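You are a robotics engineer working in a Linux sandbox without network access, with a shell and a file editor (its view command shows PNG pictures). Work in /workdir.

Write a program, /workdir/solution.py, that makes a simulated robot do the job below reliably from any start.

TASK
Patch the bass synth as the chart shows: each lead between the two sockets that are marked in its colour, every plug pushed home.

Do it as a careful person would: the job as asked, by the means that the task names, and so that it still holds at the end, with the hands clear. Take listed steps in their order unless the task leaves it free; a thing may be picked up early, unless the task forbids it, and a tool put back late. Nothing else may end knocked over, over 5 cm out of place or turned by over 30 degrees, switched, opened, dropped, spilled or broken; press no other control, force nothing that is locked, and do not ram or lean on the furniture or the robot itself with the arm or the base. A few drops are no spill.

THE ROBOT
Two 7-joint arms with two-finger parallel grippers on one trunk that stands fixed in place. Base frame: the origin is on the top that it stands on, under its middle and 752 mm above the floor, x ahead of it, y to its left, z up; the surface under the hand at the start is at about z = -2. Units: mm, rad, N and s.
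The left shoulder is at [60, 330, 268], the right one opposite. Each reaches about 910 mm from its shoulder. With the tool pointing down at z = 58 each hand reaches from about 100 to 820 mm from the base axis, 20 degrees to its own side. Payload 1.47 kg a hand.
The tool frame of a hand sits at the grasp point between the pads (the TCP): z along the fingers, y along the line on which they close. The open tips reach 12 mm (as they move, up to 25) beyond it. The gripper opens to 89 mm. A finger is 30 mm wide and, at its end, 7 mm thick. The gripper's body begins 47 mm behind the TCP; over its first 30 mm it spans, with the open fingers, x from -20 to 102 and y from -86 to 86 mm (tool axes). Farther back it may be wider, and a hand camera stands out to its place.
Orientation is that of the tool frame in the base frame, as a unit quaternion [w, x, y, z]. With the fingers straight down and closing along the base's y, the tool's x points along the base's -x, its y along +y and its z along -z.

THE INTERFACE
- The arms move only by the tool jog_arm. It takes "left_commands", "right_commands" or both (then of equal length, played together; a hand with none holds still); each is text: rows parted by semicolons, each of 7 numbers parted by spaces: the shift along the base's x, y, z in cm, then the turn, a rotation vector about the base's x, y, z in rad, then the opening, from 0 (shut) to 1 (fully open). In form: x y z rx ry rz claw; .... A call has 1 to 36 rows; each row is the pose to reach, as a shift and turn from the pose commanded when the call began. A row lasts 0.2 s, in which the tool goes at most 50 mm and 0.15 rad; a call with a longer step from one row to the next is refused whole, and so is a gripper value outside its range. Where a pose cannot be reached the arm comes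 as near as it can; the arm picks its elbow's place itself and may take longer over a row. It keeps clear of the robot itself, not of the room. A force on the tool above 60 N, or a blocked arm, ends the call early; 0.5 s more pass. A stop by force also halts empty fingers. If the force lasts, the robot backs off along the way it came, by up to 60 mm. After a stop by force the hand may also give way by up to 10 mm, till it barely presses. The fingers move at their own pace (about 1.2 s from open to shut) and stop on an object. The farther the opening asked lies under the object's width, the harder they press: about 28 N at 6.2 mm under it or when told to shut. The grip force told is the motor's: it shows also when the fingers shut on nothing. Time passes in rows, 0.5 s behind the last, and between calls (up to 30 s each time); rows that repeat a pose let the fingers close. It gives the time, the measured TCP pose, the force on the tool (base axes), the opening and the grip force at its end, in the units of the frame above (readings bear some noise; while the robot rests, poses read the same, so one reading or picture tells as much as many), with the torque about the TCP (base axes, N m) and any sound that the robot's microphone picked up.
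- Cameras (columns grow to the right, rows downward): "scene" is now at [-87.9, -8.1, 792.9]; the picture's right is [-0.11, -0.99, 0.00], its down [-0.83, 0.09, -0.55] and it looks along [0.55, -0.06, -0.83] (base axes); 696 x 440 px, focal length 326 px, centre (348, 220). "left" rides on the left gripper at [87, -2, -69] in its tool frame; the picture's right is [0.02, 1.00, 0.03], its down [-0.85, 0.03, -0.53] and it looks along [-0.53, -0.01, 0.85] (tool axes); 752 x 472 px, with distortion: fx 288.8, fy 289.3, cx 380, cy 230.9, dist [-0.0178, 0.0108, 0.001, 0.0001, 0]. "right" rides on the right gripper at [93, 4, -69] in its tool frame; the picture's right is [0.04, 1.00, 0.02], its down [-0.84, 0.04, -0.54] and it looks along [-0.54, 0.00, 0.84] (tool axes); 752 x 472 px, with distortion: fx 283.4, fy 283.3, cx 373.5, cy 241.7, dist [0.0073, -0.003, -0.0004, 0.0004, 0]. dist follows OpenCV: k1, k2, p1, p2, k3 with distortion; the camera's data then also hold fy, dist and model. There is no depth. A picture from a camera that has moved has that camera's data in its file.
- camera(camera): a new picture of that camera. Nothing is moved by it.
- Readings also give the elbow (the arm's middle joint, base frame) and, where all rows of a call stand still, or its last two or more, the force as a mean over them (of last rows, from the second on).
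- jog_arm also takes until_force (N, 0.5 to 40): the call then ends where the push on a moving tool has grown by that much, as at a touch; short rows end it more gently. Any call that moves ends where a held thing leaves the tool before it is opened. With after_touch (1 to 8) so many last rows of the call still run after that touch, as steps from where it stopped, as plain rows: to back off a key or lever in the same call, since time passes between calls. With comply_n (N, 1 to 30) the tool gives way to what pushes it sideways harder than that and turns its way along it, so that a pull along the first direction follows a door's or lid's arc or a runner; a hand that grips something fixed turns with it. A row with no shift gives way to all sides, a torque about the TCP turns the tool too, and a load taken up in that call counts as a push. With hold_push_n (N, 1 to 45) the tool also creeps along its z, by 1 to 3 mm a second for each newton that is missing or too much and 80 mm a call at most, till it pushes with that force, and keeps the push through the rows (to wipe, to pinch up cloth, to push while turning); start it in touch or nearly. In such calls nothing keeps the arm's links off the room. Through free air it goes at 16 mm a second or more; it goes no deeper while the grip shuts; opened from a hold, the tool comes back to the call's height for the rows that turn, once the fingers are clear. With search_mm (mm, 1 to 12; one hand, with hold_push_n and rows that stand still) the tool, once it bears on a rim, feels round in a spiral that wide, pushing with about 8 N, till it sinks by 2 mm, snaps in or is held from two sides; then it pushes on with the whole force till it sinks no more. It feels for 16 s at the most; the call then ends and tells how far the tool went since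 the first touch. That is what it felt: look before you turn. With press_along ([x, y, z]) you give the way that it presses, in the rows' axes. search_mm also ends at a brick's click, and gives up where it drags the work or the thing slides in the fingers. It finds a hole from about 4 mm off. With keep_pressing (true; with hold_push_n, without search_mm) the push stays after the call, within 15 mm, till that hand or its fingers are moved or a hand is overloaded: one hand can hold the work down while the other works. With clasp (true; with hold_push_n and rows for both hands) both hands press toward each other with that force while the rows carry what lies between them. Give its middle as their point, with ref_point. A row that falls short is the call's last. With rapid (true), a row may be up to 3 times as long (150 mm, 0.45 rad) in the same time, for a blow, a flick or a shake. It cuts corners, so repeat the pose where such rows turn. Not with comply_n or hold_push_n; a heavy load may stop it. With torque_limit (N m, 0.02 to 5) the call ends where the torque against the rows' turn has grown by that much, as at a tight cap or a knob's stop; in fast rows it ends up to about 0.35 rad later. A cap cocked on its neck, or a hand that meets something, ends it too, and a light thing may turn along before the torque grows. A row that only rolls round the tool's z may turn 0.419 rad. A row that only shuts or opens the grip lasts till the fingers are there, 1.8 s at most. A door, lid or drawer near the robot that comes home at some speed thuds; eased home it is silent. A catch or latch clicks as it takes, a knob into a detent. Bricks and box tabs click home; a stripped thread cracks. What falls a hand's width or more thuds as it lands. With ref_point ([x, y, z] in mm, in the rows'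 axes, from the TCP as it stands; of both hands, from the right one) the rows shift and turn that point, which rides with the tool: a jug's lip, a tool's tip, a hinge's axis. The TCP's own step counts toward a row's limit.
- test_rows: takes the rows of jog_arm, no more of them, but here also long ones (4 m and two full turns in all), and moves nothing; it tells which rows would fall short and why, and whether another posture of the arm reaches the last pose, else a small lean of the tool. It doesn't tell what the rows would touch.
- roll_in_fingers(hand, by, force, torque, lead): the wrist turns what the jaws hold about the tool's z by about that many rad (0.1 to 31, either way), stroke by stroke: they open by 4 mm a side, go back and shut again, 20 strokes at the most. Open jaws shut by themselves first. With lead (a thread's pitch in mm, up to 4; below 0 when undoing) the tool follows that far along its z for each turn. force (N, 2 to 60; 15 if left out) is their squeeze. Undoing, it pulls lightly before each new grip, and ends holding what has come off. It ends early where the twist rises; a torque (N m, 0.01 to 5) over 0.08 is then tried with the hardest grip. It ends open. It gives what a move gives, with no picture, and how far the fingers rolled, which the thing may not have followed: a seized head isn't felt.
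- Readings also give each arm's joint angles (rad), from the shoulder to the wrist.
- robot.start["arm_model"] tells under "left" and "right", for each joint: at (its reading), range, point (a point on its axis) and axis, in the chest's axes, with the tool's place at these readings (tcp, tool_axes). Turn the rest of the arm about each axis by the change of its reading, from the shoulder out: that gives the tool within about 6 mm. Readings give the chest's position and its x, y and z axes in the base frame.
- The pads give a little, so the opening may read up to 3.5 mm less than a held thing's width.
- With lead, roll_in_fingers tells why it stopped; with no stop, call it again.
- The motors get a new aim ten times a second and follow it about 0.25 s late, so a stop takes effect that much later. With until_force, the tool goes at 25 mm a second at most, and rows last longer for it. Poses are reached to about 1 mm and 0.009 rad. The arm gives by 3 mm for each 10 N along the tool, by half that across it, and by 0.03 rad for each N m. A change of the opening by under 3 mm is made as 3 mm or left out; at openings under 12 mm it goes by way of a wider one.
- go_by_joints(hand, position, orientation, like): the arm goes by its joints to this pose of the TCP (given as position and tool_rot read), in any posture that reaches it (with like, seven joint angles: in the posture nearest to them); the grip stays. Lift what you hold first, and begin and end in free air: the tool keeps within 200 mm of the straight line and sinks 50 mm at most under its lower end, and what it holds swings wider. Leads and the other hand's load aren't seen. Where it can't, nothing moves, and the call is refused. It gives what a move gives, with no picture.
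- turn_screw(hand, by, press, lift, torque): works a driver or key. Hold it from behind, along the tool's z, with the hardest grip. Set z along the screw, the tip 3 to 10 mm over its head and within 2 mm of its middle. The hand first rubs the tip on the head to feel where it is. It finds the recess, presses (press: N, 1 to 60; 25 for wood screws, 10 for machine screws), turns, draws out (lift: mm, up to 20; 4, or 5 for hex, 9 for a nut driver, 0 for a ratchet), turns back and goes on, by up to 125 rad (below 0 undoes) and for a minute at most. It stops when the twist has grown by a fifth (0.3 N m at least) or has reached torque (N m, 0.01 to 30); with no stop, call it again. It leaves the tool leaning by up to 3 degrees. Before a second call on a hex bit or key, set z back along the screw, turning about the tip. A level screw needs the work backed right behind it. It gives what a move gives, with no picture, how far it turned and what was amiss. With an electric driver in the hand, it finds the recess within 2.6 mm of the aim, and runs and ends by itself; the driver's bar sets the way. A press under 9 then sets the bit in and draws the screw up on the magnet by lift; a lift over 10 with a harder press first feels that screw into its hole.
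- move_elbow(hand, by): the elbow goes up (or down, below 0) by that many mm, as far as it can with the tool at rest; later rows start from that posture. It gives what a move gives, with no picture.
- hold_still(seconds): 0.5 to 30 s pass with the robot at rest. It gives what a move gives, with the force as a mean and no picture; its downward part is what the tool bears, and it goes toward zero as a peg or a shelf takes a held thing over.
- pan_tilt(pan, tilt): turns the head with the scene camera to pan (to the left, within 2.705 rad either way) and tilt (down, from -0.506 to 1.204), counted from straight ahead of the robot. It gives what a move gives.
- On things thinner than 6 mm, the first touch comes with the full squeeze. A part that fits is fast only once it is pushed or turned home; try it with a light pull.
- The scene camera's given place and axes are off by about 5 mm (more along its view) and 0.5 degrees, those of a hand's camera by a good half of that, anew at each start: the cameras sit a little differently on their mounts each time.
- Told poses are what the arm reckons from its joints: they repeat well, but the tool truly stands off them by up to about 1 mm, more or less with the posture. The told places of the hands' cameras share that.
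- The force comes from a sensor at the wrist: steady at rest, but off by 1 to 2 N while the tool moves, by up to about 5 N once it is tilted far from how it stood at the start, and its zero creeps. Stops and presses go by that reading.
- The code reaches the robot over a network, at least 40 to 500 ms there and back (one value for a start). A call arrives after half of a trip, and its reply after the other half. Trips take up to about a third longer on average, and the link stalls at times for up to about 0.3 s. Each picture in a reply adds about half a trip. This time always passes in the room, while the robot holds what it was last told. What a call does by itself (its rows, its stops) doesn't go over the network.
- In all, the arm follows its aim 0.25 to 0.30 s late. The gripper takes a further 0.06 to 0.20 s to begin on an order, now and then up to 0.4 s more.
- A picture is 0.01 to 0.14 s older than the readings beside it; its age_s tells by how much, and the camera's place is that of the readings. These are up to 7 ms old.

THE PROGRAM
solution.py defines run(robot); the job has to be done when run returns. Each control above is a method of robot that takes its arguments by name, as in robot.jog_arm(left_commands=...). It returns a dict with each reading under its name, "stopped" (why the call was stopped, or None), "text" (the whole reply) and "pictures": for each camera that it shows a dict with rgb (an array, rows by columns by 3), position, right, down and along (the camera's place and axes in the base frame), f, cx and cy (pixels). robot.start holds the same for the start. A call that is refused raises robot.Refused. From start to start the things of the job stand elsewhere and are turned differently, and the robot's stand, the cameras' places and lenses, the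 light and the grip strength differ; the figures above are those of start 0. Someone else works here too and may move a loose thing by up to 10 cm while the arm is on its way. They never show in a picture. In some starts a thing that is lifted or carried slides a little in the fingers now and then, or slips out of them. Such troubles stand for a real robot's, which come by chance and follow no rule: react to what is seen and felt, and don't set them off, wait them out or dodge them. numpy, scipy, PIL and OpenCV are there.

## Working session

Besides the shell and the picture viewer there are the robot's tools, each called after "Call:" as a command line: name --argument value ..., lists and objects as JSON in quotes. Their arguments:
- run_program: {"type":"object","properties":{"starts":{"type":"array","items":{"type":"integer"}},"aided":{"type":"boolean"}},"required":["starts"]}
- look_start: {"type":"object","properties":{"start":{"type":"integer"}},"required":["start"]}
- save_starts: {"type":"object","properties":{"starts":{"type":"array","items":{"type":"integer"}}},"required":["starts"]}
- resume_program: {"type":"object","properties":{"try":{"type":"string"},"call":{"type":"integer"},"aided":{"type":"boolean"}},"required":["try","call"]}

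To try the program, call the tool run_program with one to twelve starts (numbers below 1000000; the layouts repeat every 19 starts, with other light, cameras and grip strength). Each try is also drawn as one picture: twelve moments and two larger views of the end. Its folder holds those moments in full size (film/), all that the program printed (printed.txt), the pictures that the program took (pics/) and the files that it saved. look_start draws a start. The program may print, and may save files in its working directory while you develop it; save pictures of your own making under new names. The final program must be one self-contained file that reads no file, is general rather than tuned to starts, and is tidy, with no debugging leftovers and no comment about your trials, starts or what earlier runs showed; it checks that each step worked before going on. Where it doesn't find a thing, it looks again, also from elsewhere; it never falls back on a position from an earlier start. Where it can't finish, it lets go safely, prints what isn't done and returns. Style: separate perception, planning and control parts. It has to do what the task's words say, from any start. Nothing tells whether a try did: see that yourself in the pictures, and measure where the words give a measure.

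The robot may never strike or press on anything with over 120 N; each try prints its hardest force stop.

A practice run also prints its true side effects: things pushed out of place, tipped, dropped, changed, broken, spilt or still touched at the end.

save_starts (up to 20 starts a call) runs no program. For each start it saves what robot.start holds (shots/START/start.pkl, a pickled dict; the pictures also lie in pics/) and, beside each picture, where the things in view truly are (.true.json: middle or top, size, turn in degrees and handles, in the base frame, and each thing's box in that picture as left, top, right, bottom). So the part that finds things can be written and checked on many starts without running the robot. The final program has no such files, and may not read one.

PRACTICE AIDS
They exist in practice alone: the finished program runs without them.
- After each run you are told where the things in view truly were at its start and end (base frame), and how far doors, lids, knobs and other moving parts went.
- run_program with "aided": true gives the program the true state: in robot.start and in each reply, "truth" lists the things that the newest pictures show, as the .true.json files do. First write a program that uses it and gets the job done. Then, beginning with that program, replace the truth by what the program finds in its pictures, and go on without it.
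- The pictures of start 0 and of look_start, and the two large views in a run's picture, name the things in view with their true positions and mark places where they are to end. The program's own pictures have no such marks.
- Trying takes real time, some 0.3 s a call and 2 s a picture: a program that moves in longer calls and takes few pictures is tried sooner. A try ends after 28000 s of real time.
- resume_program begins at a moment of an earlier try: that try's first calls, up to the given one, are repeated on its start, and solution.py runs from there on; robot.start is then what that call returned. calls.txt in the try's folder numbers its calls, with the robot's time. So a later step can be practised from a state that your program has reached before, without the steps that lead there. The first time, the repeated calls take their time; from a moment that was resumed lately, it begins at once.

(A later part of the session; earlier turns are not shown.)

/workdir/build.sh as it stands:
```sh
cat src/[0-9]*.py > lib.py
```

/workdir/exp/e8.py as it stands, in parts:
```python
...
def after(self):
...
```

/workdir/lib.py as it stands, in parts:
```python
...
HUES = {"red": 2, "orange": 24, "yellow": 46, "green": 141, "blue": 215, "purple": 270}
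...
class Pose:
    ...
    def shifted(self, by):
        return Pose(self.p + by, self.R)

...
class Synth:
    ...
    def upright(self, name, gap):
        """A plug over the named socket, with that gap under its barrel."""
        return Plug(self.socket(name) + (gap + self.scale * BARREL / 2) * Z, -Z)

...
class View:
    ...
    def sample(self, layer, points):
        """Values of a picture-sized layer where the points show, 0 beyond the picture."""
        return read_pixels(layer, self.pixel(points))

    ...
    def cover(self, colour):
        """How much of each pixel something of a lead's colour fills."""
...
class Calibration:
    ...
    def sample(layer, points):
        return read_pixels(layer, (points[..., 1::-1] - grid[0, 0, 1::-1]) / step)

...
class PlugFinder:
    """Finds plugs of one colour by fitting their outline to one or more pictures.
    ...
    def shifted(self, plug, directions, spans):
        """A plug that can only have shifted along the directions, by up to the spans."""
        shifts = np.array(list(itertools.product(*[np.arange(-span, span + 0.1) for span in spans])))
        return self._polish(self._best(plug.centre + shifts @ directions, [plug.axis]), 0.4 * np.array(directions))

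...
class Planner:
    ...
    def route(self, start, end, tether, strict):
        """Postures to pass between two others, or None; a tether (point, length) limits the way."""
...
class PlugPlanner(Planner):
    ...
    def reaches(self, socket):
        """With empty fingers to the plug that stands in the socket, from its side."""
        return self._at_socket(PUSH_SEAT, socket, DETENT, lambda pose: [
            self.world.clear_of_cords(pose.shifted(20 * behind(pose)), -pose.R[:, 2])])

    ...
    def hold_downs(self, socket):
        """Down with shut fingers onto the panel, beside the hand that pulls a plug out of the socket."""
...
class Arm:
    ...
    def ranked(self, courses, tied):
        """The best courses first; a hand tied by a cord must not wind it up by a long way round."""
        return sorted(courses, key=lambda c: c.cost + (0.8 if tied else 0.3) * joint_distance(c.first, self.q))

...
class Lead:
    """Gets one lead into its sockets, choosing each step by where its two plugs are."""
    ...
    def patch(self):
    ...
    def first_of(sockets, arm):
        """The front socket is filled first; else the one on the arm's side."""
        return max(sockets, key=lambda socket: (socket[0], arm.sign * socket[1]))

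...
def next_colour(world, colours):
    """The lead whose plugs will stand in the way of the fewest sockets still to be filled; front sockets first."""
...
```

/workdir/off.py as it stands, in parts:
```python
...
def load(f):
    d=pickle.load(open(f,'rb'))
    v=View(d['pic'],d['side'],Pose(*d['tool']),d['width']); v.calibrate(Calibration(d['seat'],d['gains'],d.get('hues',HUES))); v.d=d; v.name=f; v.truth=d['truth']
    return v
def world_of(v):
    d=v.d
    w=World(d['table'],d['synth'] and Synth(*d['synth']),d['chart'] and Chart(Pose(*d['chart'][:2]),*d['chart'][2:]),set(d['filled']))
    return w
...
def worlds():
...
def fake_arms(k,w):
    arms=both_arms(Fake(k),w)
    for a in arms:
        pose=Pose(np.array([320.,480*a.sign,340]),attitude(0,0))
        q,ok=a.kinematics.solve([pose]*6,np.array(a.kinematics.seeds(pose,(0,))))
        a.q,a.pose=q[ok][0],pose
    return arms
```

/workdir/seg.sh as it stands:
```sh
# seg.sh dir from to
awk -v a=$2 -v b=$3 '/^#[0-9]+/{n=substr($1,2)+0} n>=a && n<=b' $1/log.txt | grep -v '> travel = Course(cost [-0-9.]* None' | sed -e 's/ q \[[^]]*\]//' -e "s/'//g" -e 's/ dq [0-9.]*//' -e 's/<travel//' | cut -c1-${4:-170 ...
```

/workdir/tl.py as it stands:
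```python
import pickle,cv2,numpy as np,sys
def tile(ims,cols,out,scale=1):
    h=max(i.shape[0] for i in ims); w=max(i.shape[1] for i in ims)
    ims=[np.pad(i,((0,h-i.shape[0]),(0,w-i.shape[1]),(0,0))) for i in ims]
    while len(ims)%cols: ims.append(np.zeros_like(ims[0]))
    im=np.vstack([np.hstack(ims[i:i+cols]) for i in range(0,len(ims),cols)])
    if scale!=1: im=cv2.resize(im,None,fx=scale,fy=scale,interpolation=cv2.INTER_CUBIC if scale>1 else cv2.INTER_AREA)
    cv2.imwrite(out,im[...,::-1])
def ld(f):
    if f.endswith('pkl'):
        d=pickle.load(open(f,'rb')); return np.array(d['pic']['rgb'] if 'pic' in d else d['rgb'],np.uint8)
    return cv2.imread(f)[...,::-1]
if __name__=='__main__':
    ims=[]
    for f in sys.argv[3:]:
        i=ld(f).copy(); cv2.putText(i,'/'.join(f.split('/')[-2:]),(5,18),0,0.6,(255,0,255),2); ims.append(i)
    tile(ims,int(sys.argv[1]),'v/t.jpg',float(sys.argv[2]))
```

```bash
cd /workdir && d=runs/016_start2; e=runs/016_start8; ls $e | grep v06[2-4]; sh seg.sh $d 655 690 130 | grep -v 'pic\|shifted'; ls $d | grep 'v06[6-9]'; python3 tl.py 2 1 $e/v0620_push_home.pkl $(ls $e/v06[34]*push_home.pkl | head -1)  $d/v068[89]_watch.pkl $d/v068*scene.png
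```

```text
v0620_push_home.pkl
v0622_take_hold.pkl
v0637_push_home.pkl
v0642_insert.pkl
   > again = Plug([ 517.4 -316.     2.7] [-1.0, 0.06, 0.0] q0.99)
#661 1234.8 r grip<pinch<close_on [518.8, -315.9, 21.5] F [0.2, 0.1, 0.2] w 12.9   
#663 1264.3 r glide [518.0, -314.5, 697.8] F [0.0, -0.5, -0.9] w 12.9  {until_force: 4.0} 
#664 1279.1 r dangle [480.3, 41.5, 697.3] F [-0.2, -0.4, -0.3] w 12.9  {until_force: 4.0} 
#665 1280.9 l grip<hand_over [319.9, 480.0, 340.0] F [1.5, -1.2, 0.0] w 88.9   
#666 1283.2 l swing<hand_over [382.1, 132.0, 383.1] F [1.7, -1.2, 0.2] w 88.9  
   > travel = Course(cost 1.1 177.97 z [ 0.5 -0.2 -0.8])
#668 1284.8 l watch<hand_over [364.8, 32.9, 382.0] F [1.8, -1.2, -0.2] w 88.9   
   > hanging [489.5  58.1 299.2] = Plug([491.   56.6 273.9] [-0.04, 0.05, -1.0] q0.93)
#670 1286.4 l watch<hand_over [382.1, 133.2, 382.3] F [1.7, -1.0, -0.3] w 88.9   
   > hanging [489.5  58.1 299.2] = Plug([489.1  56.4 275.4] [-0.04, 0.05, -1.0] q0.93)
#672 1288.3 l catch<hand_over [431.3, 57.3, 289.9] F [1.6, -1.3, -0.2] w 50.0   
#673 1290.7 l catch<hand_over [475.0, 56.9, 289.5] F [1.5, -1.1, -0.1] w 50.0   
#675 1292.3 l grip<pinch<close_on [474.9, 56.9, 289.1] F [1.6, -1.2, -0.2] w 13.3   
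#677 1305.6 r glide [550.1, -168.2, 489.1] F [0.0, -0.3, 0.4] w 12.9  {until_force: 4.0} 
#678 1322.5 l glide [474.7, 57.0, 688.1] F [2.7, -1.3, -0.3] w 13.3  {until_force: 4.0} 
#679 1324.9 l dangle [507.8, 25.8, 688.2] F [2.6, -1.1, 0.3] w 13.3  {until_force: 4.0} 
#680 1334.3 r hand_back [480.6, -18.4, 342.7] F [0.0, 0.0, 2.1] w 12.9 other [508.1, 25.8, 687.4] [2.7, -1.3, -1.8]  {until_force:
#681 1335.5 r grip<let_go<hand_back [480.4, -18.7, 342.2] F [0.0, -0.3, 0.1] w 20.6 other [507.9, 26.0, 687.9] [2.4, -1.4, -0.3]  
#682 1340.8 r hand_back [420.2, -122.8, 342.0] F [-0.3, -0.2, 0.2] w 88.9 other [507.9, 26.0, 687.9] [2.5, -1.4, 0.0]  {until_forc
#683 1344.1 r swing<park [319.7, -480.3, 340.5] F [0.1, 0.1, 0.5] w 88.9 other [507.9, 26.0, 687.9] [2.6, -1.4, -0.1]  
#684 1345.0 l glide [507.9, 26.0, 687.9] F [2.5, -1.3, -0.2] w 13.3  {until_force: 4.0} 
#685 1350.1 l dangle [515.3, -85.9, 687.9] F [2.4, -1.5, 0.2] w 13.3  {until_force: 4.0} 
#686 1354.7 r swing<hand_over [392.6, -132.1, 383.0] F [0.0, 0.1, 0.5] w 88.9 other [515.4, -85.7, 687.7] [2.4, -1.2, 0.1]  
   > travel = Course(cost 0.9 183.97 z [ 0.5  0.2 -0.8])
#688 1356.3 r watch<hand_over [371.5, -32.7, 382.7] F [0.2, -0.4, 0.2] w 88.9 other [515.4, -85.6, 687.7] [2.5, -1.2, 0.2]   
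   > hanging [497.2 -54.  299.2] = Plug([555.9 -40.  310. ] [-0.27, -0.11, -0.96] q0.34)
#690 1358.2 r watch<hand_over [392.7, -132.4, 381.5] F [0.4, -0.2, 0.5] w 88.9 other [515.4, -85.8, 687.7] [2.5, -1.0, 0.2]   
   > hanging [497.2 -54.  299.2] = Plug([557.7 -40.  310.2] [-0.39, -0.08, -0.92] q0.33)
v0667_watch.pkl
v0669_watch.pkl
v0671_watch.pkl
v0674_catch.pkl
v0676_catch.pkl
v0687_watch.pkl
v0689_watch.pkl
v0691_watch.pkl
v0693_watch.pkl
v0695_watch.pkl
v0697_watch.pkl
v0699_watch.pkl[ WARN:0@0.010] global loadsave.cpp:275 findDecoder imread_('runs/016_start2/v068*scene.png'): can't open/read file: check file path/integrity
Traceback (most recent call last):
  File "/workdir/tl.py", line 16, in <module>
    i=ld(f).copy(); cv2.putText(i,'/'.join(f.split('/')[-2:]),(5,18),0,0.6,(255,0,255),2); ims.append(i)
      ~~^^^
  File "/workdir/tl.py", line 12, in ld
    return cv2.imread(f)[...,::-1]
           ~~~~~~~~~~~~~^^^^^^^^^^
TypeError: 'NoneType' object is not subscriptable
```

View /workdir/v/t.jpg

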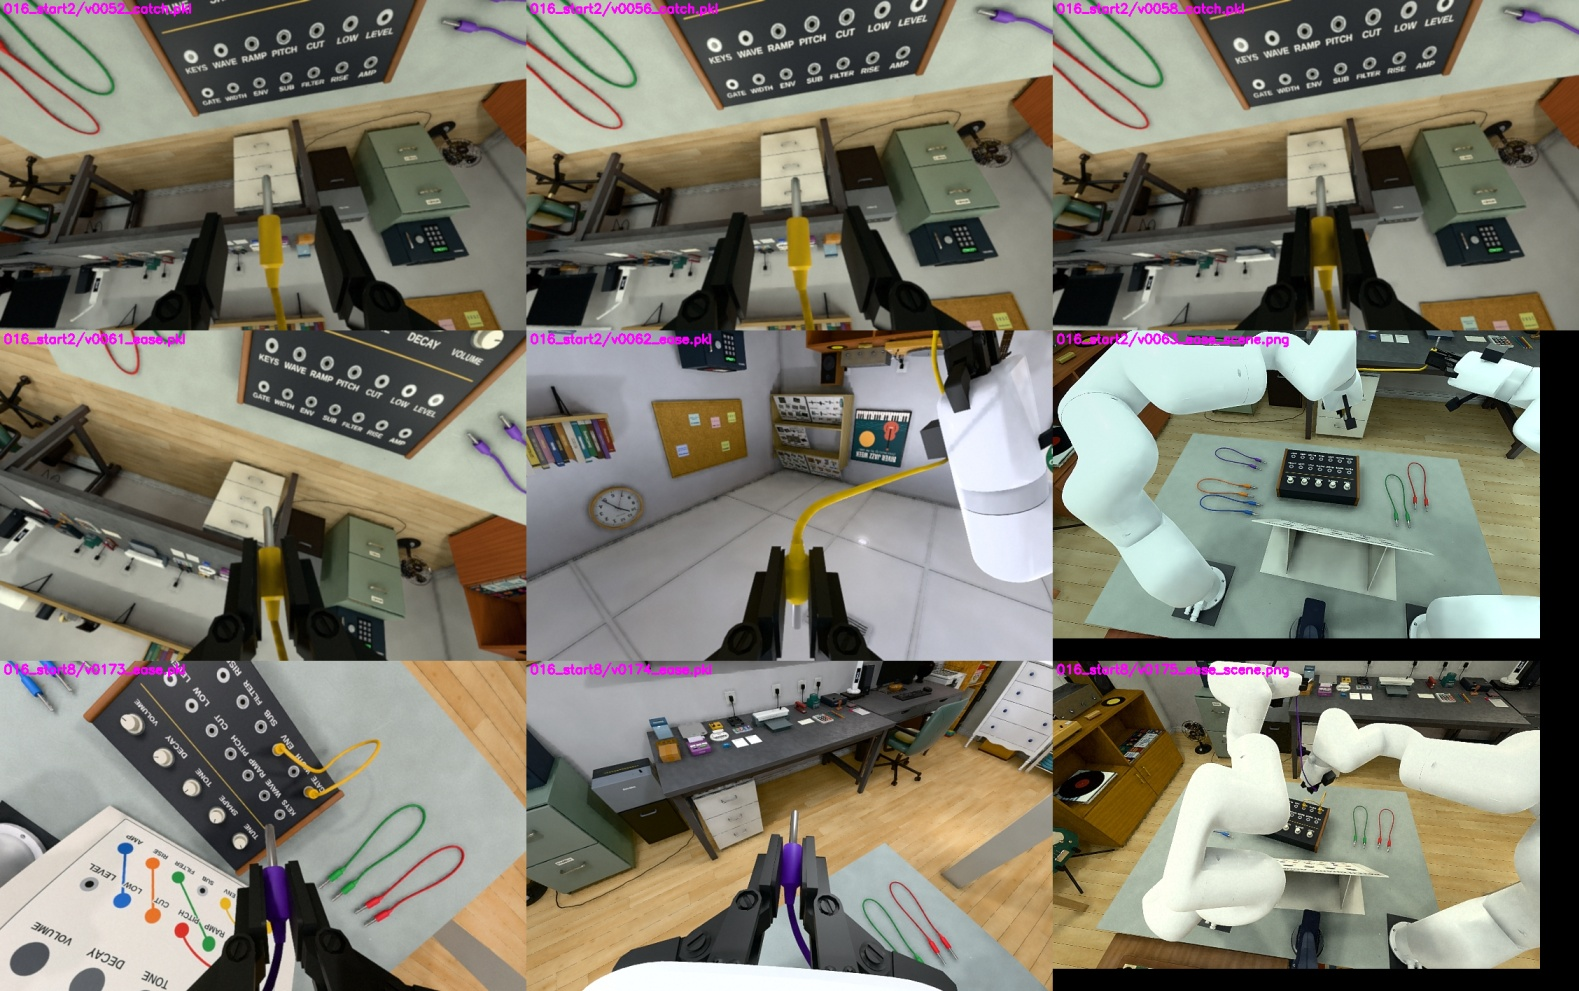

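```bash
cd /workdir && d=runs/016_start2; e=runs/016_start8; sh seg.sh $d 652 661 170 | grep -v 'pic\|shifted'; python3 tl.py 2 0.9 $e/v0620_push_home.pkl $e/v0637_push_home.pkl $d/v0689_watch.pkl $d/v065*pick_up.pkl
```

```text
   > travel = Course(cost 4.0 Grasp(Plug([ 516.5 -314.6    2.7] [-1.0, 0.06, 0.0] q0.94) lean 180 roll 0) z [-0.  0. -1.])
   > again = Plug([ 517.4 -316.     2.7] [-1.0, 0.06, 0.0] q0.99)
#661 1234.8 r grip<pinch<close_on [518.8, -315.9, 21.5] F [0.2, 0.1, 0.2] w 12.9   
```

View /workdir/v/t.jpg

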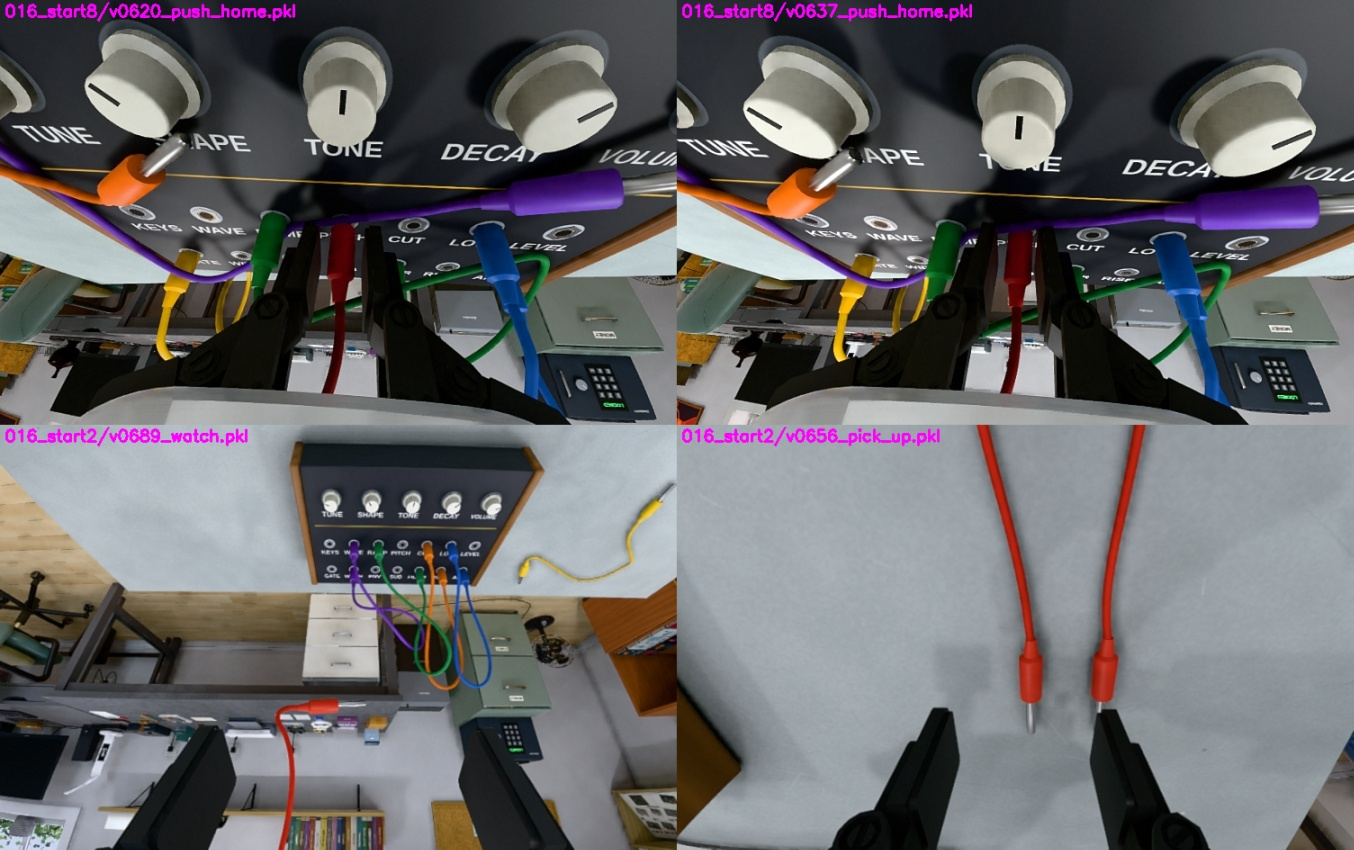

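```bash
cd /workdir && f(){ sh seg.sh $1 $2 $3 400| grep '^#\|gap_u' | sed -e 's/ w [12][^ ]*//' -e 's/press<push_home/p/' -e 's/M \[.*limit//' -e 's/(the read.*//' | cut -d' ' -f1,4- | tr -d ',' ; echo; }; f runs/016_start2 253 269; for s in 0 11 4; do n=$(grep 'take_hold' runs/016_start$s/log.txt | grep '^#' | head -1 | cut -d' ' -f1 | tr -d '#'); f runs/016_start$s $((n+1)) $((n+15)) | grep 'gap\| p '; done
```

```text
#253 p [594.6 96.5 98.2] F [-3.1 1.1 7.0]   
#254 p [594.3 96.4 97.4] F [-4.7 2.7 12.7]   
#255 p [594.1 96.5 95.2] F [-1.9 2.1 14.5]   
#256 p [594.2 96.6 87.8] F [0.7 0.2 10.6]   
#257 p [594.1 96.8 84.4] F [-0.8 0.3 12.9]   [heard: snap]
#258 p [594.2 96.8 84.0] F [-5.0 2.4 20.8]   
#259 p [593.9 96.9 82.7] F [1.1 -0.7 -0.3]  at 60 N 
#260 p [593.9 96.8 82.7] F [-4.1 2.1 8.3]   
#261 p [594.0 96.7 82.7] F [-5.0 1.9 15.7]   
#262 p [594.0 96.6 82.8] F [-5.7 2.4 21.9]   
#263 p [593.4 96.8 82.8] F [0.7 -0.2 0.0]  at 60 N 
#264 p [593.5 96.7 82.8] F [-3.9 2.0 8.6]   
#265 p [593.5 96.7 82.8] F [-4.4 2.6 15.4]   
#266 p [593.4 96.6 82.8] F [-6.5 4.1 23.1]   
#267 p [593.4 96.5 83.0] F [-2.8 1.8 26.6]   
#268 p [593.4 96.5 83.0] F [-5.3 3.3 31.5]   
#269 push_home [593.4 96.5 83.0] F [0.9 -0.3 0.3]   

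#165 p [547.0 -107.5 108.2] F [-2.8 2.6 5.8]   
#166 p [546.9 -107.3 105.0] F [-2.1 1.9 7.1]   
#167 p [547.0 -107.3 104.1] F [-4.4 4.3 13.5]   
#168 p [546.5 -107.3 102.1] F [-4.2 3.8 16.4]   
#169 p [546.3 -107.2 98.6] F [-2.7 2.5 16.7]   
#170 p [546.4 -106.9 94.6] F [-0.9 0.6 16.7]   [heard: snap]
#171 p [546.4 -107.0 92.9] F [-3.5 3.9 22.7]   
#172 p [546.4 -106.9 92.8] F [-3.7 3.3 26.9]   
 > gap_under  [1 2] = 0.03
#157 p [486.3 -207.0 101.0] F [-2.4 3.7 7.7]   
#158 p [486.2 -206.7 95.5] F [-0.4 1.1 5.7]   
#159 p [486.2 -206.7 94.1] F [-1.9 3.1 10.4]   
#160 p [485.9 -206.8 93.2] F [-3.5 4.8 16.1]   
#161 p [485.7 -206.7 92.3] F [-3.3 4.9 20.5]   
#162 p [485.7 -206.3 86.9] F [0.1 0.5 17.3]   
#163 p [485.6 -206.1 83.2] F [-0.3 1.0 18.7]   [heard: snap]
#164 p [485.6 -206.2 83.2] F [-3.4 5.0 26.1]   
 > gap_under  [1 2] = 0.19
#740 p [532.5 169.3 104.1] F [-3.7 -3.2 7.5] other [710.6 275.1 405.8] [3.6 3.0 -1.1]   
#741 p [532.0 169.2 102.9] F [-3.1 -3.2 11.4] other [710.6 275.1 405.9] [3.3 2.8 -1.2]   
#742 p [531.9 169.0 99.9] F [-2.8 -3.4 13.7] other [710.6 275.1 405.9] [3.6 3.0 -1.1]   
#743 p [531.6 168.8 94.7] F [-0.2 -0.4 11.9] other [710.6 275.1 405.9] [3.4 2.8 -0.9]   
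#744 p [531.6 169.0 91.2] F [-2.7 -2.4 14.1] other [710.6 275.1 405.9] [3.6 2.7 -1.1]   [heard: snap]
#745 p [531.4 169.0 91.2] F [-3.7 -3.4 20.5] other [710.7 275.0 405.9] [3.5 2.8 -1.3]   
#746 p [531.2 168.9 91.1] F [-4.3 -4.4 25.9] other [710.6 275.0 406.0] [3.4 2.7 -1.0]   
 > gap_under  [1 5] = 0.18
```

```bash
cd /workdir && g(){ grep '^#' $1/log.txt | grep -B1 -A1 "$2" | sed -e 's/ q \[[^]]*\]//' -e 's/ M \[[^]]*\]//' -e "s/'//g" -e 's/{until.*}//' | tr -d , | cut -c1-170; }; g runs/016_start4 'let_go<set_down\|let_go [[]'; echo;  g runs/016_start0 'let_go<set_down\|let_go [[]\|let_go<hand_b'; echo; sh seg.sh runs/016_start5 918 990 260 | grep -v 'pic\|shifted\|locate\|Course' | sed -e 's/ M \[[^]]*\]//' -e 's/{until.*}//' | tr -d , | cut -c1-150 | awk '!/press<pull/ || NR%3==0'
```

```text
#94 209.8 l set_down [351.7 -201.8 216.1] F [1.3 0.1 -0.2] w 14.3   [stopped in row 2 (left hand): FORCE]
#98 212.1 l grip<let_go<set_down [351.4 -202.7 216.1] F [0.4 0.7 -1.7] w 22.4   
#99 213.9 l set_down [351.3 -204.1 242.8] F [0.4 0.4 -1.7] w 22.4   
#100 215.7 r grip<let_go [538.4 -176.7 490.3] F [-0.1 0.0 0.4] w 22.4   [heard: thud]
#101 219.1 r swing<travel<park [428.8 -328.9 414.2] F [0.1 -0.1 0.2] w 22.4 dq 0.01  
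--
#350 650.2 l glide [639.4 299.0 395.7] F [2.8 1.8 -1.2] w 14.3   
#351 651.3 l grip<let_go [639.4 299.2 395.6] F [3.0 1.9 -1.4] w 22.4   
#352 661.3 r glide [452.6 165.4 286.1] F [0.2 -0.3 0.1] w 14.3 other [639.4 299.2 395.6] [2.9 1.9 -1.3]   
#353 670.1 r set_down [452.2 166.1 84.8] F [-0.4 0.1 0.4] w 14.3 other [639.4 299.2 395.6] [3.1 2.1 -1.4]   
#354 671.6 r grip<let_go<set_down [452.2 166.0 84.6] F [-0.1 0.1 0.2] w 22.4 other [639.4 299.2 395.6] [3.1 1.9 -1.3]   
#355 680.4 r set_down [452.3 165.6 285.5] F [0.4 -0.2 0.1] w 22.4 other [639.4 299.2 395.5] [2.9 1.9 -1.2]   
--
#607 1108.6 l glide [475.3 65.4 328.0] F [1.0 0.9 0.7] w 14.3   
#608 1110.0 l grip<let_go [475.4 65.5 328.2] F [0.8 0.9 0.7] w 23.1   
#609 1134.9 r glide [412.7 -230.1 221.6] F [-0.5 0.0 0.7] w 14.3   
#610 1143.6 r set_down [412.5 -229.4 21.9] F [-0.8 0.2 1.2] w 14.3   
#611 1145.3 r grip<let_go<set_down [412.3 -229.4 21.9] F [-0.5 0.1 1.1] w 22.4   
#612 1154.1 r set_down [412.9 -229.7 221.9] F [-0.5 0.3 0.6] w 22.4   
--
#1162 2158.8 l set_down [399.2 426.3 38.2] F [2.5 1.9 1.5] w 14.3   [stopped in row 7 (left hand): FORCE]
#1165 2160.8 l grip<let_go<set_down [399.3 427.4 38.2] F [2.7 2.5 -0.4] w 22.4   
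#1166 2169.3 l set_down [399.8 426.6 228.1] F [2.9 2.2 -0.8] w 22.4   
--
#1202 2287.8 l set_down [461.5 425.7 34.2] F [3.4 2.5 -0.8] w 14.3   
#1203 2289.2 l grip<let_go<set_down [461.4 425.7 34.3] F [3.2 2.3 -0.5] w 23.1   
#1204 2298.0 l set_down [462.7 424.6 235.2] F [3.4 2.6 -1.0] w 23.1   

#460 863.2 l glide [516.8 223.0 277.6] F [-0.9 0.3 -0.2] w 13.6   
#461 864.4 l grip<let_go [516.8 223.1 277.4] F [-0.9 0.4 -0.1] w 21.5   
#462 869.5 r glide [486.7 -10.1 324.6] F [0.0 0.4 -0.6] w 13.6   
--
#465 890.3 r set_down [459.3 223.4 45.2] F [0.0 0.2 -0.6] w 13.6   
#466 891.5 r grip<let_go<set_down [459.0 223.4 45.1] F [-0.1 0.5 -0.3] w 21.5   
#467 900.4 r set_down [458.9 223.3 244.7] F [0.1 0.2 -0.9] w 21.5   
--
#729 1356.9 l glide [499.8 -21.1 346.5] F [-1.0 0.8 -0.2] w 13.9   
#730 1358.1 l grip<let_go [499.9 -21.1 346.5] F [-1.1 0.8 0.0] w 22.3   
#731 1383.6 r glide [449.1 -377.8 228.0] F [0.2 0.9 -0.5] w 13.6   
#732 1392.4 r set_down [448.8 -377.8 27.7] F [0.6 0.6 -0.3] w 13.6   
#733 1394.4 r grip<let_go<set_down [448.7 -377.7 27.8] F [0.2 0.3 -0.2] w 21.5   
#734 1403.2 r set_down [448.1 -378.1 227.4] F [0.2 0.6 -0.3] w 21.5   
--
#1071 2005.6 l set_down [468.4 247.7 36.1] F [-1.3 0.8 0.5] w 13.6   [stopped in row 7 (left hand): FORCE]
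#1074 2008.2 l grip<let_go<set_down [468.4 247.7 36.1] F [-1.3 0.8 0.2] w 21.5   
#1075 2016.7 l set_down [468.8 248.4 229.3] F [-1.6 0.8 0.2] w 21.5   
--
#1140 2186.1 l set_down [483.9 246.5 39.5] F [-1.2 0.6 0.1] w 13.9   
#1141 2187.5 l grip<let_go<set_down [483.5 246.5 39.1] F [-1.6 0.6 0.0] w 22.3   
#1142 2196.2 l set_down [483.4 246.6 239.6] F [-1.5 0.6 -0.2] w 22.3   
--
#1385 2635.4 l set_down [470.2 246.9 134.4] F [-0.9 -0.8 2.1] w 13.6 other [502.4 52.4 350.0] [-1.6 1.8 -1.7]   [stopped in row 4 (left hand): FORCE]
#1389 2637.9 l grip<let_go<set_down [470.0 247.3 134.1] F [-1.5 0.7 0.3] w 21.5   
#1390 2642.4 l set_down [469.0 247.8 227.8] F [-1.7 0.5 0.1] w 21.5   
--
#1392 2655.7 r set_down [418.7 224.6 229.5] F [-1.0 0.4 0.8] w 13.9   [stopped in row 1 (right hand): FORCE (hand on the other arm)]
#1396 2658.4 r grip<let_go<set_down [418.2 224.2 229.6] F [-2.9 -0.9 0.8] w 22.0 other [469.7 250.0 226.2] [0.6 2.6 -0.8]   [heard: thud]
#1397 2659.8 r set_down [420.5 225.0 245.8] F [-0.8 0.5 0.1] w 22.3   
--
#1650 3102.9 l glide [481.9 -60.4 346.4] F [-1.5 0.9 -0.4] w 13.6   
#1651 3104.4 l grip<let_go [481.8 -60.3 346.2] F [-1.4 0.9 -0.3] w 21.5   
#1652 3128.4 r glide [448.5 -378.5 227.6] F [-1.1 0.2 -0.7] w 13.6   
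#1653 3137.1 r set_down [449.8 -378.4 37.7] F [-0.7 0.1 0.6] w 13.6   [stopped in row 7 (right hand): FORCE]
#1657 3139.8 r grip<let_go<set_down [449.6 -378.3 37.8] F [-1.6 0.1 -0.7] w 21.5   
#1658 3148.1 r set_down [449.3 -378.4 228.0] F [-1.6 0.1 -0.4] w 21.5   

#918 1745.1 r press<insert [503.4 -158.1 116.7] F [0.0 0.2 2.9] w 14.5   
#919 1746.3 r press<insert [502.8 -157.3 113.3] F [-0.9 -0.2 1.6] w 14.5   
#920 1747.3 r press<insert [503.9 -157.2 112.3] F [0.3 0.1 4.1] w 14.5   
#921 1748.4 r press<insert [504.8 -157.3 111.5] F [0.8 0.2 5.1] w 14.5   
#922 1749.5 r press<insert [505.5 -157.2 110.6] F [1.6 0.0 5.7] w 14.5   
#923 1750.6 r press<insert [506.3 -157.5 110.1] F [1.3 0.1 5.7] w 14.5   
#924 1751.7 r press<insert [506.8 -157.2 109.1] F [1.6 -1.9 6.2] w 14.5   
#925 1752.7 r press<insert [507.3 -157.3 108.6] F [1.3 -0.2 5.9] w 14.5   
#926 1753.8 r press<insert [508.0 -157.5 108.3] F [1.2 -0.1 6.1] w 14.5   
#927 1754.9 r press<insert [508.5 -157.4 107.5] F [1.8 -0.6 6.7] w 14.5   
#928 1756.0 r press<insert [508.7 -157.4 107.2] F [1.2 -0.2 5.8] w 14.5   
#929 1757.1 r press<insert [509.5 -157.3 106.0] F [1.3 0.0 6.3] w 14.5   
#930 1758.2 r press<insert [509.6 -157.3 106.0] F [0.9 -0.3 6.4] w 14.5   
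#931 1759.1 r insert [509.5 -157.4 105.9] F [-0.6 0.1 1.6] w 14.5   
#932 1760.2 r grip<let_go<insert [509.5 -156.4 106.0] F [-0.6 -0.1 0.4] w 22.3   
#933 1761.3 r take_hold<push_home [513.6 -156.4 109.1] F [-0.4 0.1 0.9] w 22.3   
   > gap_under  [0 0] = None
#935 1762.9 r grip<take_hold<push_home [513.7 -156.3 109.2] F [-0.6 0.0 0.7] w 0.0   
#936 1764.4 r grip<let_go<pinch [513.7 -156.3 109.2] F [-0.7 0.1 0.7] w 22.8   
   !! next_step the fingers did not close on the plug alone
#937 1773.1 r rise [513.6 -155.6 309.3] F [-0.6 0.2 0.4] w 22.8   
#938 1775.2 r grip<reach_round<pull_out [513.8 -156.4 309.2] F [-0.5 0.4 0.3] w 88.8   
#939 1777.9 r swing<reach_round [468.6 -95.0 459.0] F [-0.7 0.3 0.6] w 88.8  
#940 1780.1 r swing<reach_round [424.4 -34.7 287.5] F [-0.6 0.4 0.3] w 88.8  
#942 1782.2 r grip<reach_round<pull_out [424.4 -34.7 287.5] F [-0.5 0.4 0.3] w 24.8   
#943 1790.5 r reach_round [489.9 -32.7 109.9] F [-0.5 0.3 0.6] w 24.8   
#944 1792.6 r reach_round<pull_out [509.0 -31.6 108.9] F [-0.6 0.2 0.7] w 24.8   
#945 1793.5 r take_hold<pull_out [509.7 -31.8 108.6] F [-0.6 -0.2 0.5] w 24.8   
   > gap_under  [0 3] = 0.71
#947 1795.1 r take_hold<pull_out [509.0 -32.0 98.3] F [-0.8 0.1 0.7] w 24.8   
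#948 1796.4 r grip<take_hold<pull_out [509.0 -31.8 98.5] F [-0.9 0.3 0.6] w 14.5   
#949 1798.5 l grip<pull_out [320.0 480.2 339.8] F [-1.1 -0.5 -0.2] w 0.0   
   !! travel the left arm found no way
#950 1799.5 l pull_out [319.7 481.3 349.7] F [-1.0 -0.6 -0.1] w 0.0   
#951 1800.4 r pull_out [509.0 -31.8 98.5] F [-0.7 1.1 0.9] w 14.5   
#952 1802.0 r grip<let_go<pull_out [509.0 -32.0 99.5] F [-0.6 0.2 0.5] w 22.3   
#953 1803.0 l swing<park [320.0 480.0 340.2] F [-1.4 -0.4 0.1] w 0.0  
   !! next_step the plug could not be pulled out
#954 1810.6 r rise [509.0 -32.0 260.2] F [-0.3 0.1 0.0] w 22.3   [stopped in row 6 (right hand): FORCE]
#957 1812.0 r rise [509.2 -31.9 252.0] F [-0.7 0.3 0.7] w 22.3   
#958 1814.3 r rise [549.1 -31.1 251.9] F [-1.1 0.1 0.1] w 22.3   
#959 1815.9 r rise [548.8 -30.6 264.3] F [0.2 0.3 -0.3] w 22.3   [stopped in row 1 (right hand): FORCE]
#962 1817.3 r rise [548.6 -30.7 253.7] F [-0.8 -0.1 0.4] w 22.3   
#963 1819.6 r rise [533.9 6.8 256.4] F [-1.0 -0.4 0.4] w 22.3   
#964 1822.7 r rise [534.4 6.7 316.9] F [-0.4 0.0 0.3] w 22.3   
#965 1824.5 r grip<reach_round<pull_out [534.4 6.6 316.6] F [-0.6 0.1 0.4] w 88.8   
#966 1825.9 r swing<reach_round [479.3 -13.8 342.5] F [-0.9 -0.1 0.8] w 88.8  
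#967 1827.2 r swing<reach_round [424.1 -35.2 287.4] F [-1.0 0.0 0.5] w 88.8  
#969 1829.3 r grip<reach_round<pull_out [424.5 -35.1 287.4] F [-0.8 0.3 0.3] w 24.8   
#970 1837.5 r reach_round [489.1 -32.7 109.8] F [-0.5 0.1 0.4] w 24.8   
#971 1839.6 r reach_round<pull_out [509.5 -31.6 108.6] F [-0.9 0.0 0.6] w 24.8   
#972 1840.5 r take_hold<pull_out [508.7 -32.7 110.1] F [-1.0 0.7 0.9] w 24.8   
   > gap_under  [0 3] = 0.80
#974 1842.2 r take_hold<pull_out [509.7 -31.7 97.7] F [-0.6 0.0 0.5] w 24.8   
#975 1843.7 r grip<take_hold<pull_out [509.6 -31.7 97.6] F [-0.8 0.3 0.7] w 14.5   
   !! travel the left arm found no way
#976 1844.8 l pull_out [319.8 480.1 350.1] F [-1.2 -0.5 0.2] w 0.0   
#977 1845.7 r pull_out [509.6 -31.7 97.6] F [-1.4 -0.4 2.8] w 14.5   
#978 1846.7 r grip<let_go<pull_out [509.5 -31.8 96.7] F [-0.6 0.3 0.3] w 22.3   
#979 1847.7 l swing<park [320.0 480.3 340.3] F [-1.1 -0.8 0.3] w 0.0  
   !! next_step the plug could not be pulled out
#980 1857.2 r rise [509.4 -31.5 317.4] F [-0.7 0.4 0.4] w 22.3   
#982 1859.6 r swing<park [319.3 -480.0 340.1] F [-0.7 0.0 0.5] w 22.3  
#983 1861.6 l grip [320.0 480.3 340.2] F [-1.1 -0.9 0.2] w 88.8   
#984 1864.2 l swing [459.7 -47.0 312.1] F [-0.7 -0.9 0.7] w 88.8  
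#986 1867.9 l swing [488.8 2.8 352.2] F [-1.3 -0.4 0.3] w 88.8  
#987 1871.1 l swing [518.1 53.6 313.4] F [-1.7 -0.5 0.7] w 88.8  
#989 1873.2 l swing [583.5 29.4 319.8] F [-2.0 -0.3 0.1] w 88.8  
   !! travel the left arm found no way
the left arm found no way
```

```bash
cd /workdir && cat > t13.py <<'EOF'
from off import *
W=worlds()
for k in map(int,sys.argv[1:]):
    w=W[k]; w.filled=set(); cols=list(HUES); out=[]
    while cols:
        c=next_colour(w,cols); cols.remove(c)
        arms=fake_arms(k,w); A=arms[0] if c in('blue','orange','purple') else arms[1]
        so=Lead.first_of(w.chart.patch[c],A.other); w.filled.add(so); out.append('| '+c[0])
        for i in (0,1):
            arms=fake_arms(k,w); P=arms[i]; H=P.other
            cs=P.ranked(P.planner.reaches(so),0)
            if not cs: out.append('-'); continue
            P.q,P.pose=cs[0].last,cs[0].poses[-1]
            hs=H.ranked(H.planner.hold_downs(so),0)
            ok=next((h for s,h in itertools.product((1,0),hs[:8]) if H.planner.route(H.q,h.first,None,s) is not None),None)
            out.append('%d:%s'%(len(hs),ok and '%.1f'%ok.cost))
        w.filled|=set(w.chart.patch[c])
    print(k,*out,flush=True)
EOF
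python3 t13.py 0 5 > v/a.txt & python3 t13.py 8 11 > v/b.txt; wait; cat v/a.txt v/b.txt
```

```text
0 | y 0:None 3:2.2 | p 0:None 14:2.2 | g 2:2.2 0:None | o 8:2.3 0:None | b 10:1.9 0:None | r 0:None 0:None
5 | y 0:None 7:2.1 | p 0:None 13:2.1 | g 5:2.2 0:None | o 8:2.2 0:None | b 10:1.9 0:None | r 0:None 0:None
8 | y 0:None 8:5.6 | p 0:None 39:2.5 | g 2:2.3 0:None | o 3:2.7 0:None | b 6:1.9 0:None | r 0:None 0:None
11 | y 0:None 2:2.4 | p 0:None 11:2.2 | g 9:2.4 0:None | o 14:2.6 0:None | b 15:2.6 0:None | r 0:None 0:None
```

```bash
cd /workdir && ls runs/016_start{2,11}/*after.pkl; python3 tl.py 3 0.75 $(ls runs/016_start2/*after.pkl | head -4) $(ls runs/016_start11/*after.pkl | tail -4 | head -2)
```

```text
runs/016_start11/v1219_after.pkl
runs/016_start11/v1221_after.pkl
runs/016_start11/v1223_after.pkl
runs/016_start11/v1227_after.pkl
runs/016_start11/v1230_after.pkl
runs/016_start11/v1232_after.pkl
runs/016_start11/v1235_after.pkl
runs/016_start2/v0892_after.pkl
runs/016_start2/v0895_after.pkl
runs/016_start2/v0897_after.pkl
runs/016_start2/v0900_after.pkl
runs/016_start2/v0904_after.pkl
runs/016_start2/v0907_after.pkl
runs/016_start2/v0909_after.pkl
```

View /workdir/v/t.jpg

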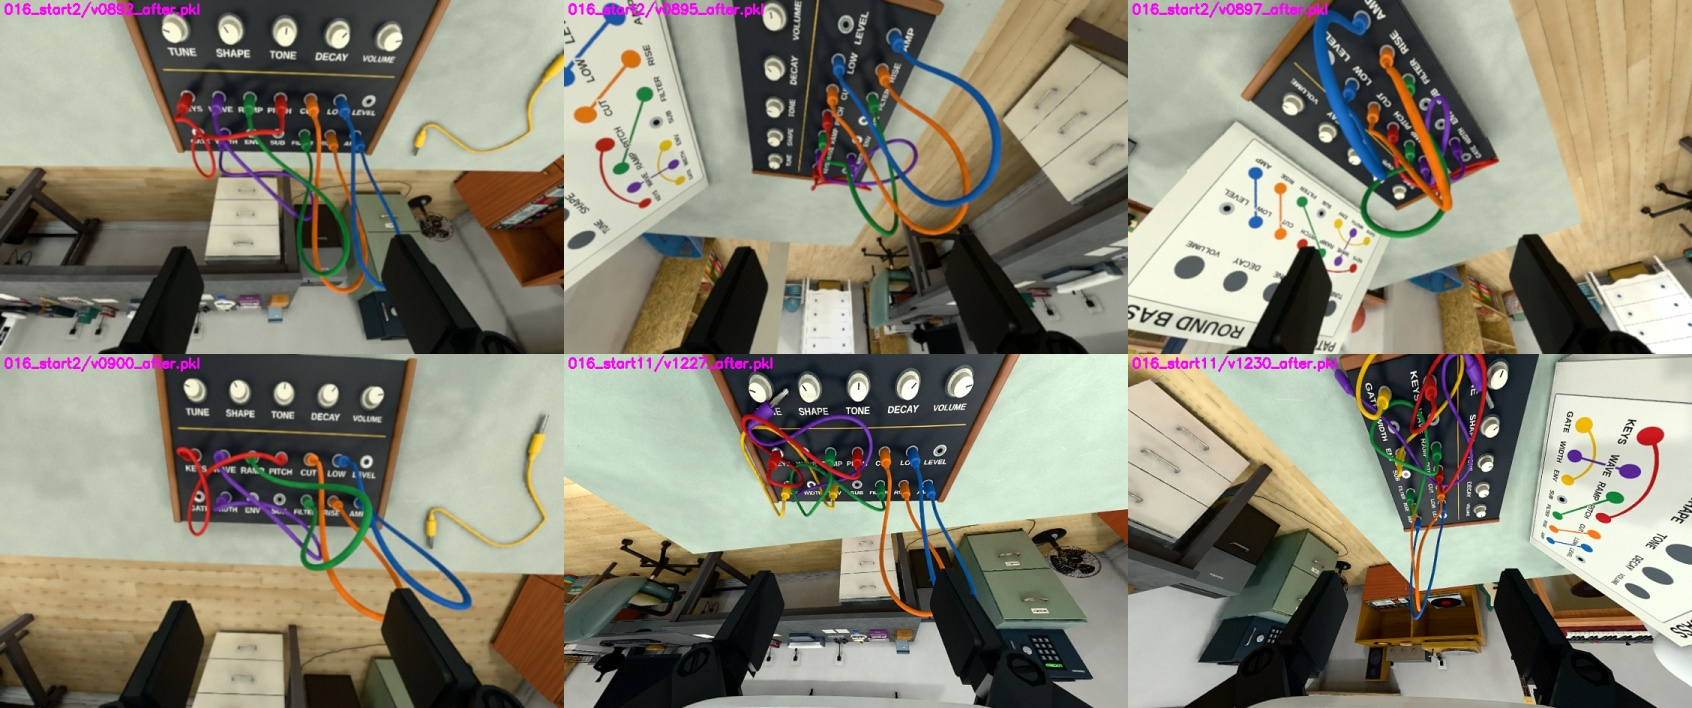

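```bash
cd /workdir && cat > t14.py <<'EOF'
from off import *
for d in sys.argv[1:]:
    vs=[load(f) for f in sorted(glob.glob(d+'/*after.pkl')+glob.glob(d+'/*inspect.pkl'))]; w=world_of(vs[0]); print(d,len(vs))
    for c,ss in w.chart.patch.items():
        for s in ss:
            o=[]
            for v in vs:
                p=PlugFinder([v],c,w).shifted(w.synth.upright(s,9),[Z,v.camera.R[:,0]],[13,3])
                o.append('%3.0f/%.2f/%.1f'%(p.centre[2]-w.synth.upright(s,0).centre[2],p.quality,v.sample(v.cover(c),w.synth.upright(s,0).centre+np.outer([-8,0,8],Z)).mean()))
            print(c[0],int(s in w.filled),*o)
EOF
python3 t14.py runs/016_start2 runs/016_start11
```

```text
runs/016_start2 7
r 1   6/0.89/1.0   1/0.60/1.0   5/0.35/0.1  26/0.43/1.0   3/0.90/1.0  11/0.60/1.0   8/0.69/1.0
r 1   6/0.86/1.0   2/0.87/1.0  -1/0.82/1.0  28/0.28/1.0   4/0.85/1.0   5/0.66/1.0   2/0.46/0.2
p 1   6/0.89/1.0   2/0.36/0.8   1/0.78/1.0  -6/0.39/1.0   4/0.90/1.0   8/0.70/1.0  10/0.30/0.7
p 1   5/0.57/0.6   0/0.67/1.0  -0/0.87/1.0  25/0.47/1.0  17/0.51/0.7   5/0.56/1.0   4/0.27/0.9
g 1   6/0.84/1.0  -1/0.64/1.0   0/0.87/1.0  28/0.12/0.0   4/0.88/1.0   6/0.82/1.0   3/0.47/0.7
g 1   4/0.87/1.0   3/0.88/1.0  -2/0.33/0.3  16/0.57/1.0   5/0.30/0.0   5/0.90/1.0   5/0.88/1.0
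o 1   5/0.89/1.0   3/0.79/1.0   0/0.78/1.0  28/0.45/1.0   3/0.83/1.0   4/0.91/1.0   2/0.49/0.7
o 1   4/0.91/1.0   2/0.79/1.0  -4/0.50/1.0  14/0.65/1.0   2/0.91/1.0   5/0.55/0.6   4/0.59/0.3
b 1   5/0.90/1.0   4/0.65/1.0  -1/0.63/1.0  28/0.55/1.0   3/0.81/1.0   4/0.88/1.0   3/0.71/1.0
b 1   4/0.62/1.0   2/0.71/1.0  -9/0.43/1.0   4/0.25/0.3   2/0.88/1.0   3/0.30/0.2   3/0.35/0.2
y 0  -4/0.00/0.0  -5/0.02/0.0  -4/0.00/0.0  -4/0.00/0.0  -4/0.00/0.0  -4/0.00/0.0  -4/0.00/0.0
y 0   9/0.02/0.0  -4/0.00/0.0  -4/0.00/0.0  -4/0.00/0.0  -4/0.00/0.0  -4/0.00/0.0  -4/0.00/0.0
runs/016_start11 7
r 1   6/0.80/1.0   5/0.80/1.0   2/0.59/0.0   4/0.85/1.0  13/0.43/1.0   9/0.65/1.0  22/0.46/1.0
r 1   2/0.90/1.0   2/0.59/0.4   3/0.61/0.6   1/0.86/1.0   2/0.69/0.7   5/0.55/0.6  16/0.36/1.0
p 0  -4/0.00/0.0  -4/0.00/0.0  22/0.17/0.0  -4/0.00/0.0  -4/0.00/0.0  -4/0.00/0.0  -4/0.00/0.0
p 0  13/0.21/0.4 -10/0.51/0.0  23/0.18/0.3   5/0.16/0.4   2/0.13/0.3  11/0.27/0.0  16/0.24/0.0
g 1   2/0.51/0.1   0/0.79/1.0  -4/0.00/0.0  -1/0.71/1.0   2/0.83/1.0   2/0.44/1.0  18/0.40/1.0
g 1   2/0.92/1.0   3/0.43/1.0   6/0.65/1.0   2/0.91/1.0   2/0.91/1.0   3/0.90/1.0  -7/0.51/1.0
o 1   2/0.92/1.0   4/0.84/1.0   4/0.80/1.0   1/0.89/1.0   4/0.72/0.4   5/0.81/1.0  14/0.51/1.0
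o 1   4/0.65/1.0   4/0.89/1.0  -6/0.07/0.0   1/0.93/1.0  24/0.33/0.0   2/0.90/1.0   6/0.61/1.0
b 1   2/0.89/1.0   4/0.68/1.0   5/0.62/1.0   2/0.87/1.0   3/0.47/0.0   2/0.84/1.0  19/0.54/1.0
b 1   3/0.75/1.0   3/0.81/1.0   2/0.34/1.0   1/0.80/1.0   1/0.81/1.0   0/0.90/1.0   3/0.70/1.0
y 1   3/0.92/1.0   5/0.69/0.7   2/0.54/0.3  13/0.69/0.7   3/0.67/1.0   7/0.60/1.0   3/0.71/1.0
y 1   7/0.60/0.7   3/0.79/0.7   3/0.92/1.0   5/0.86/1.0   4/0.55/0.7   4/0.69/1.0   4/0.51/1.0
```

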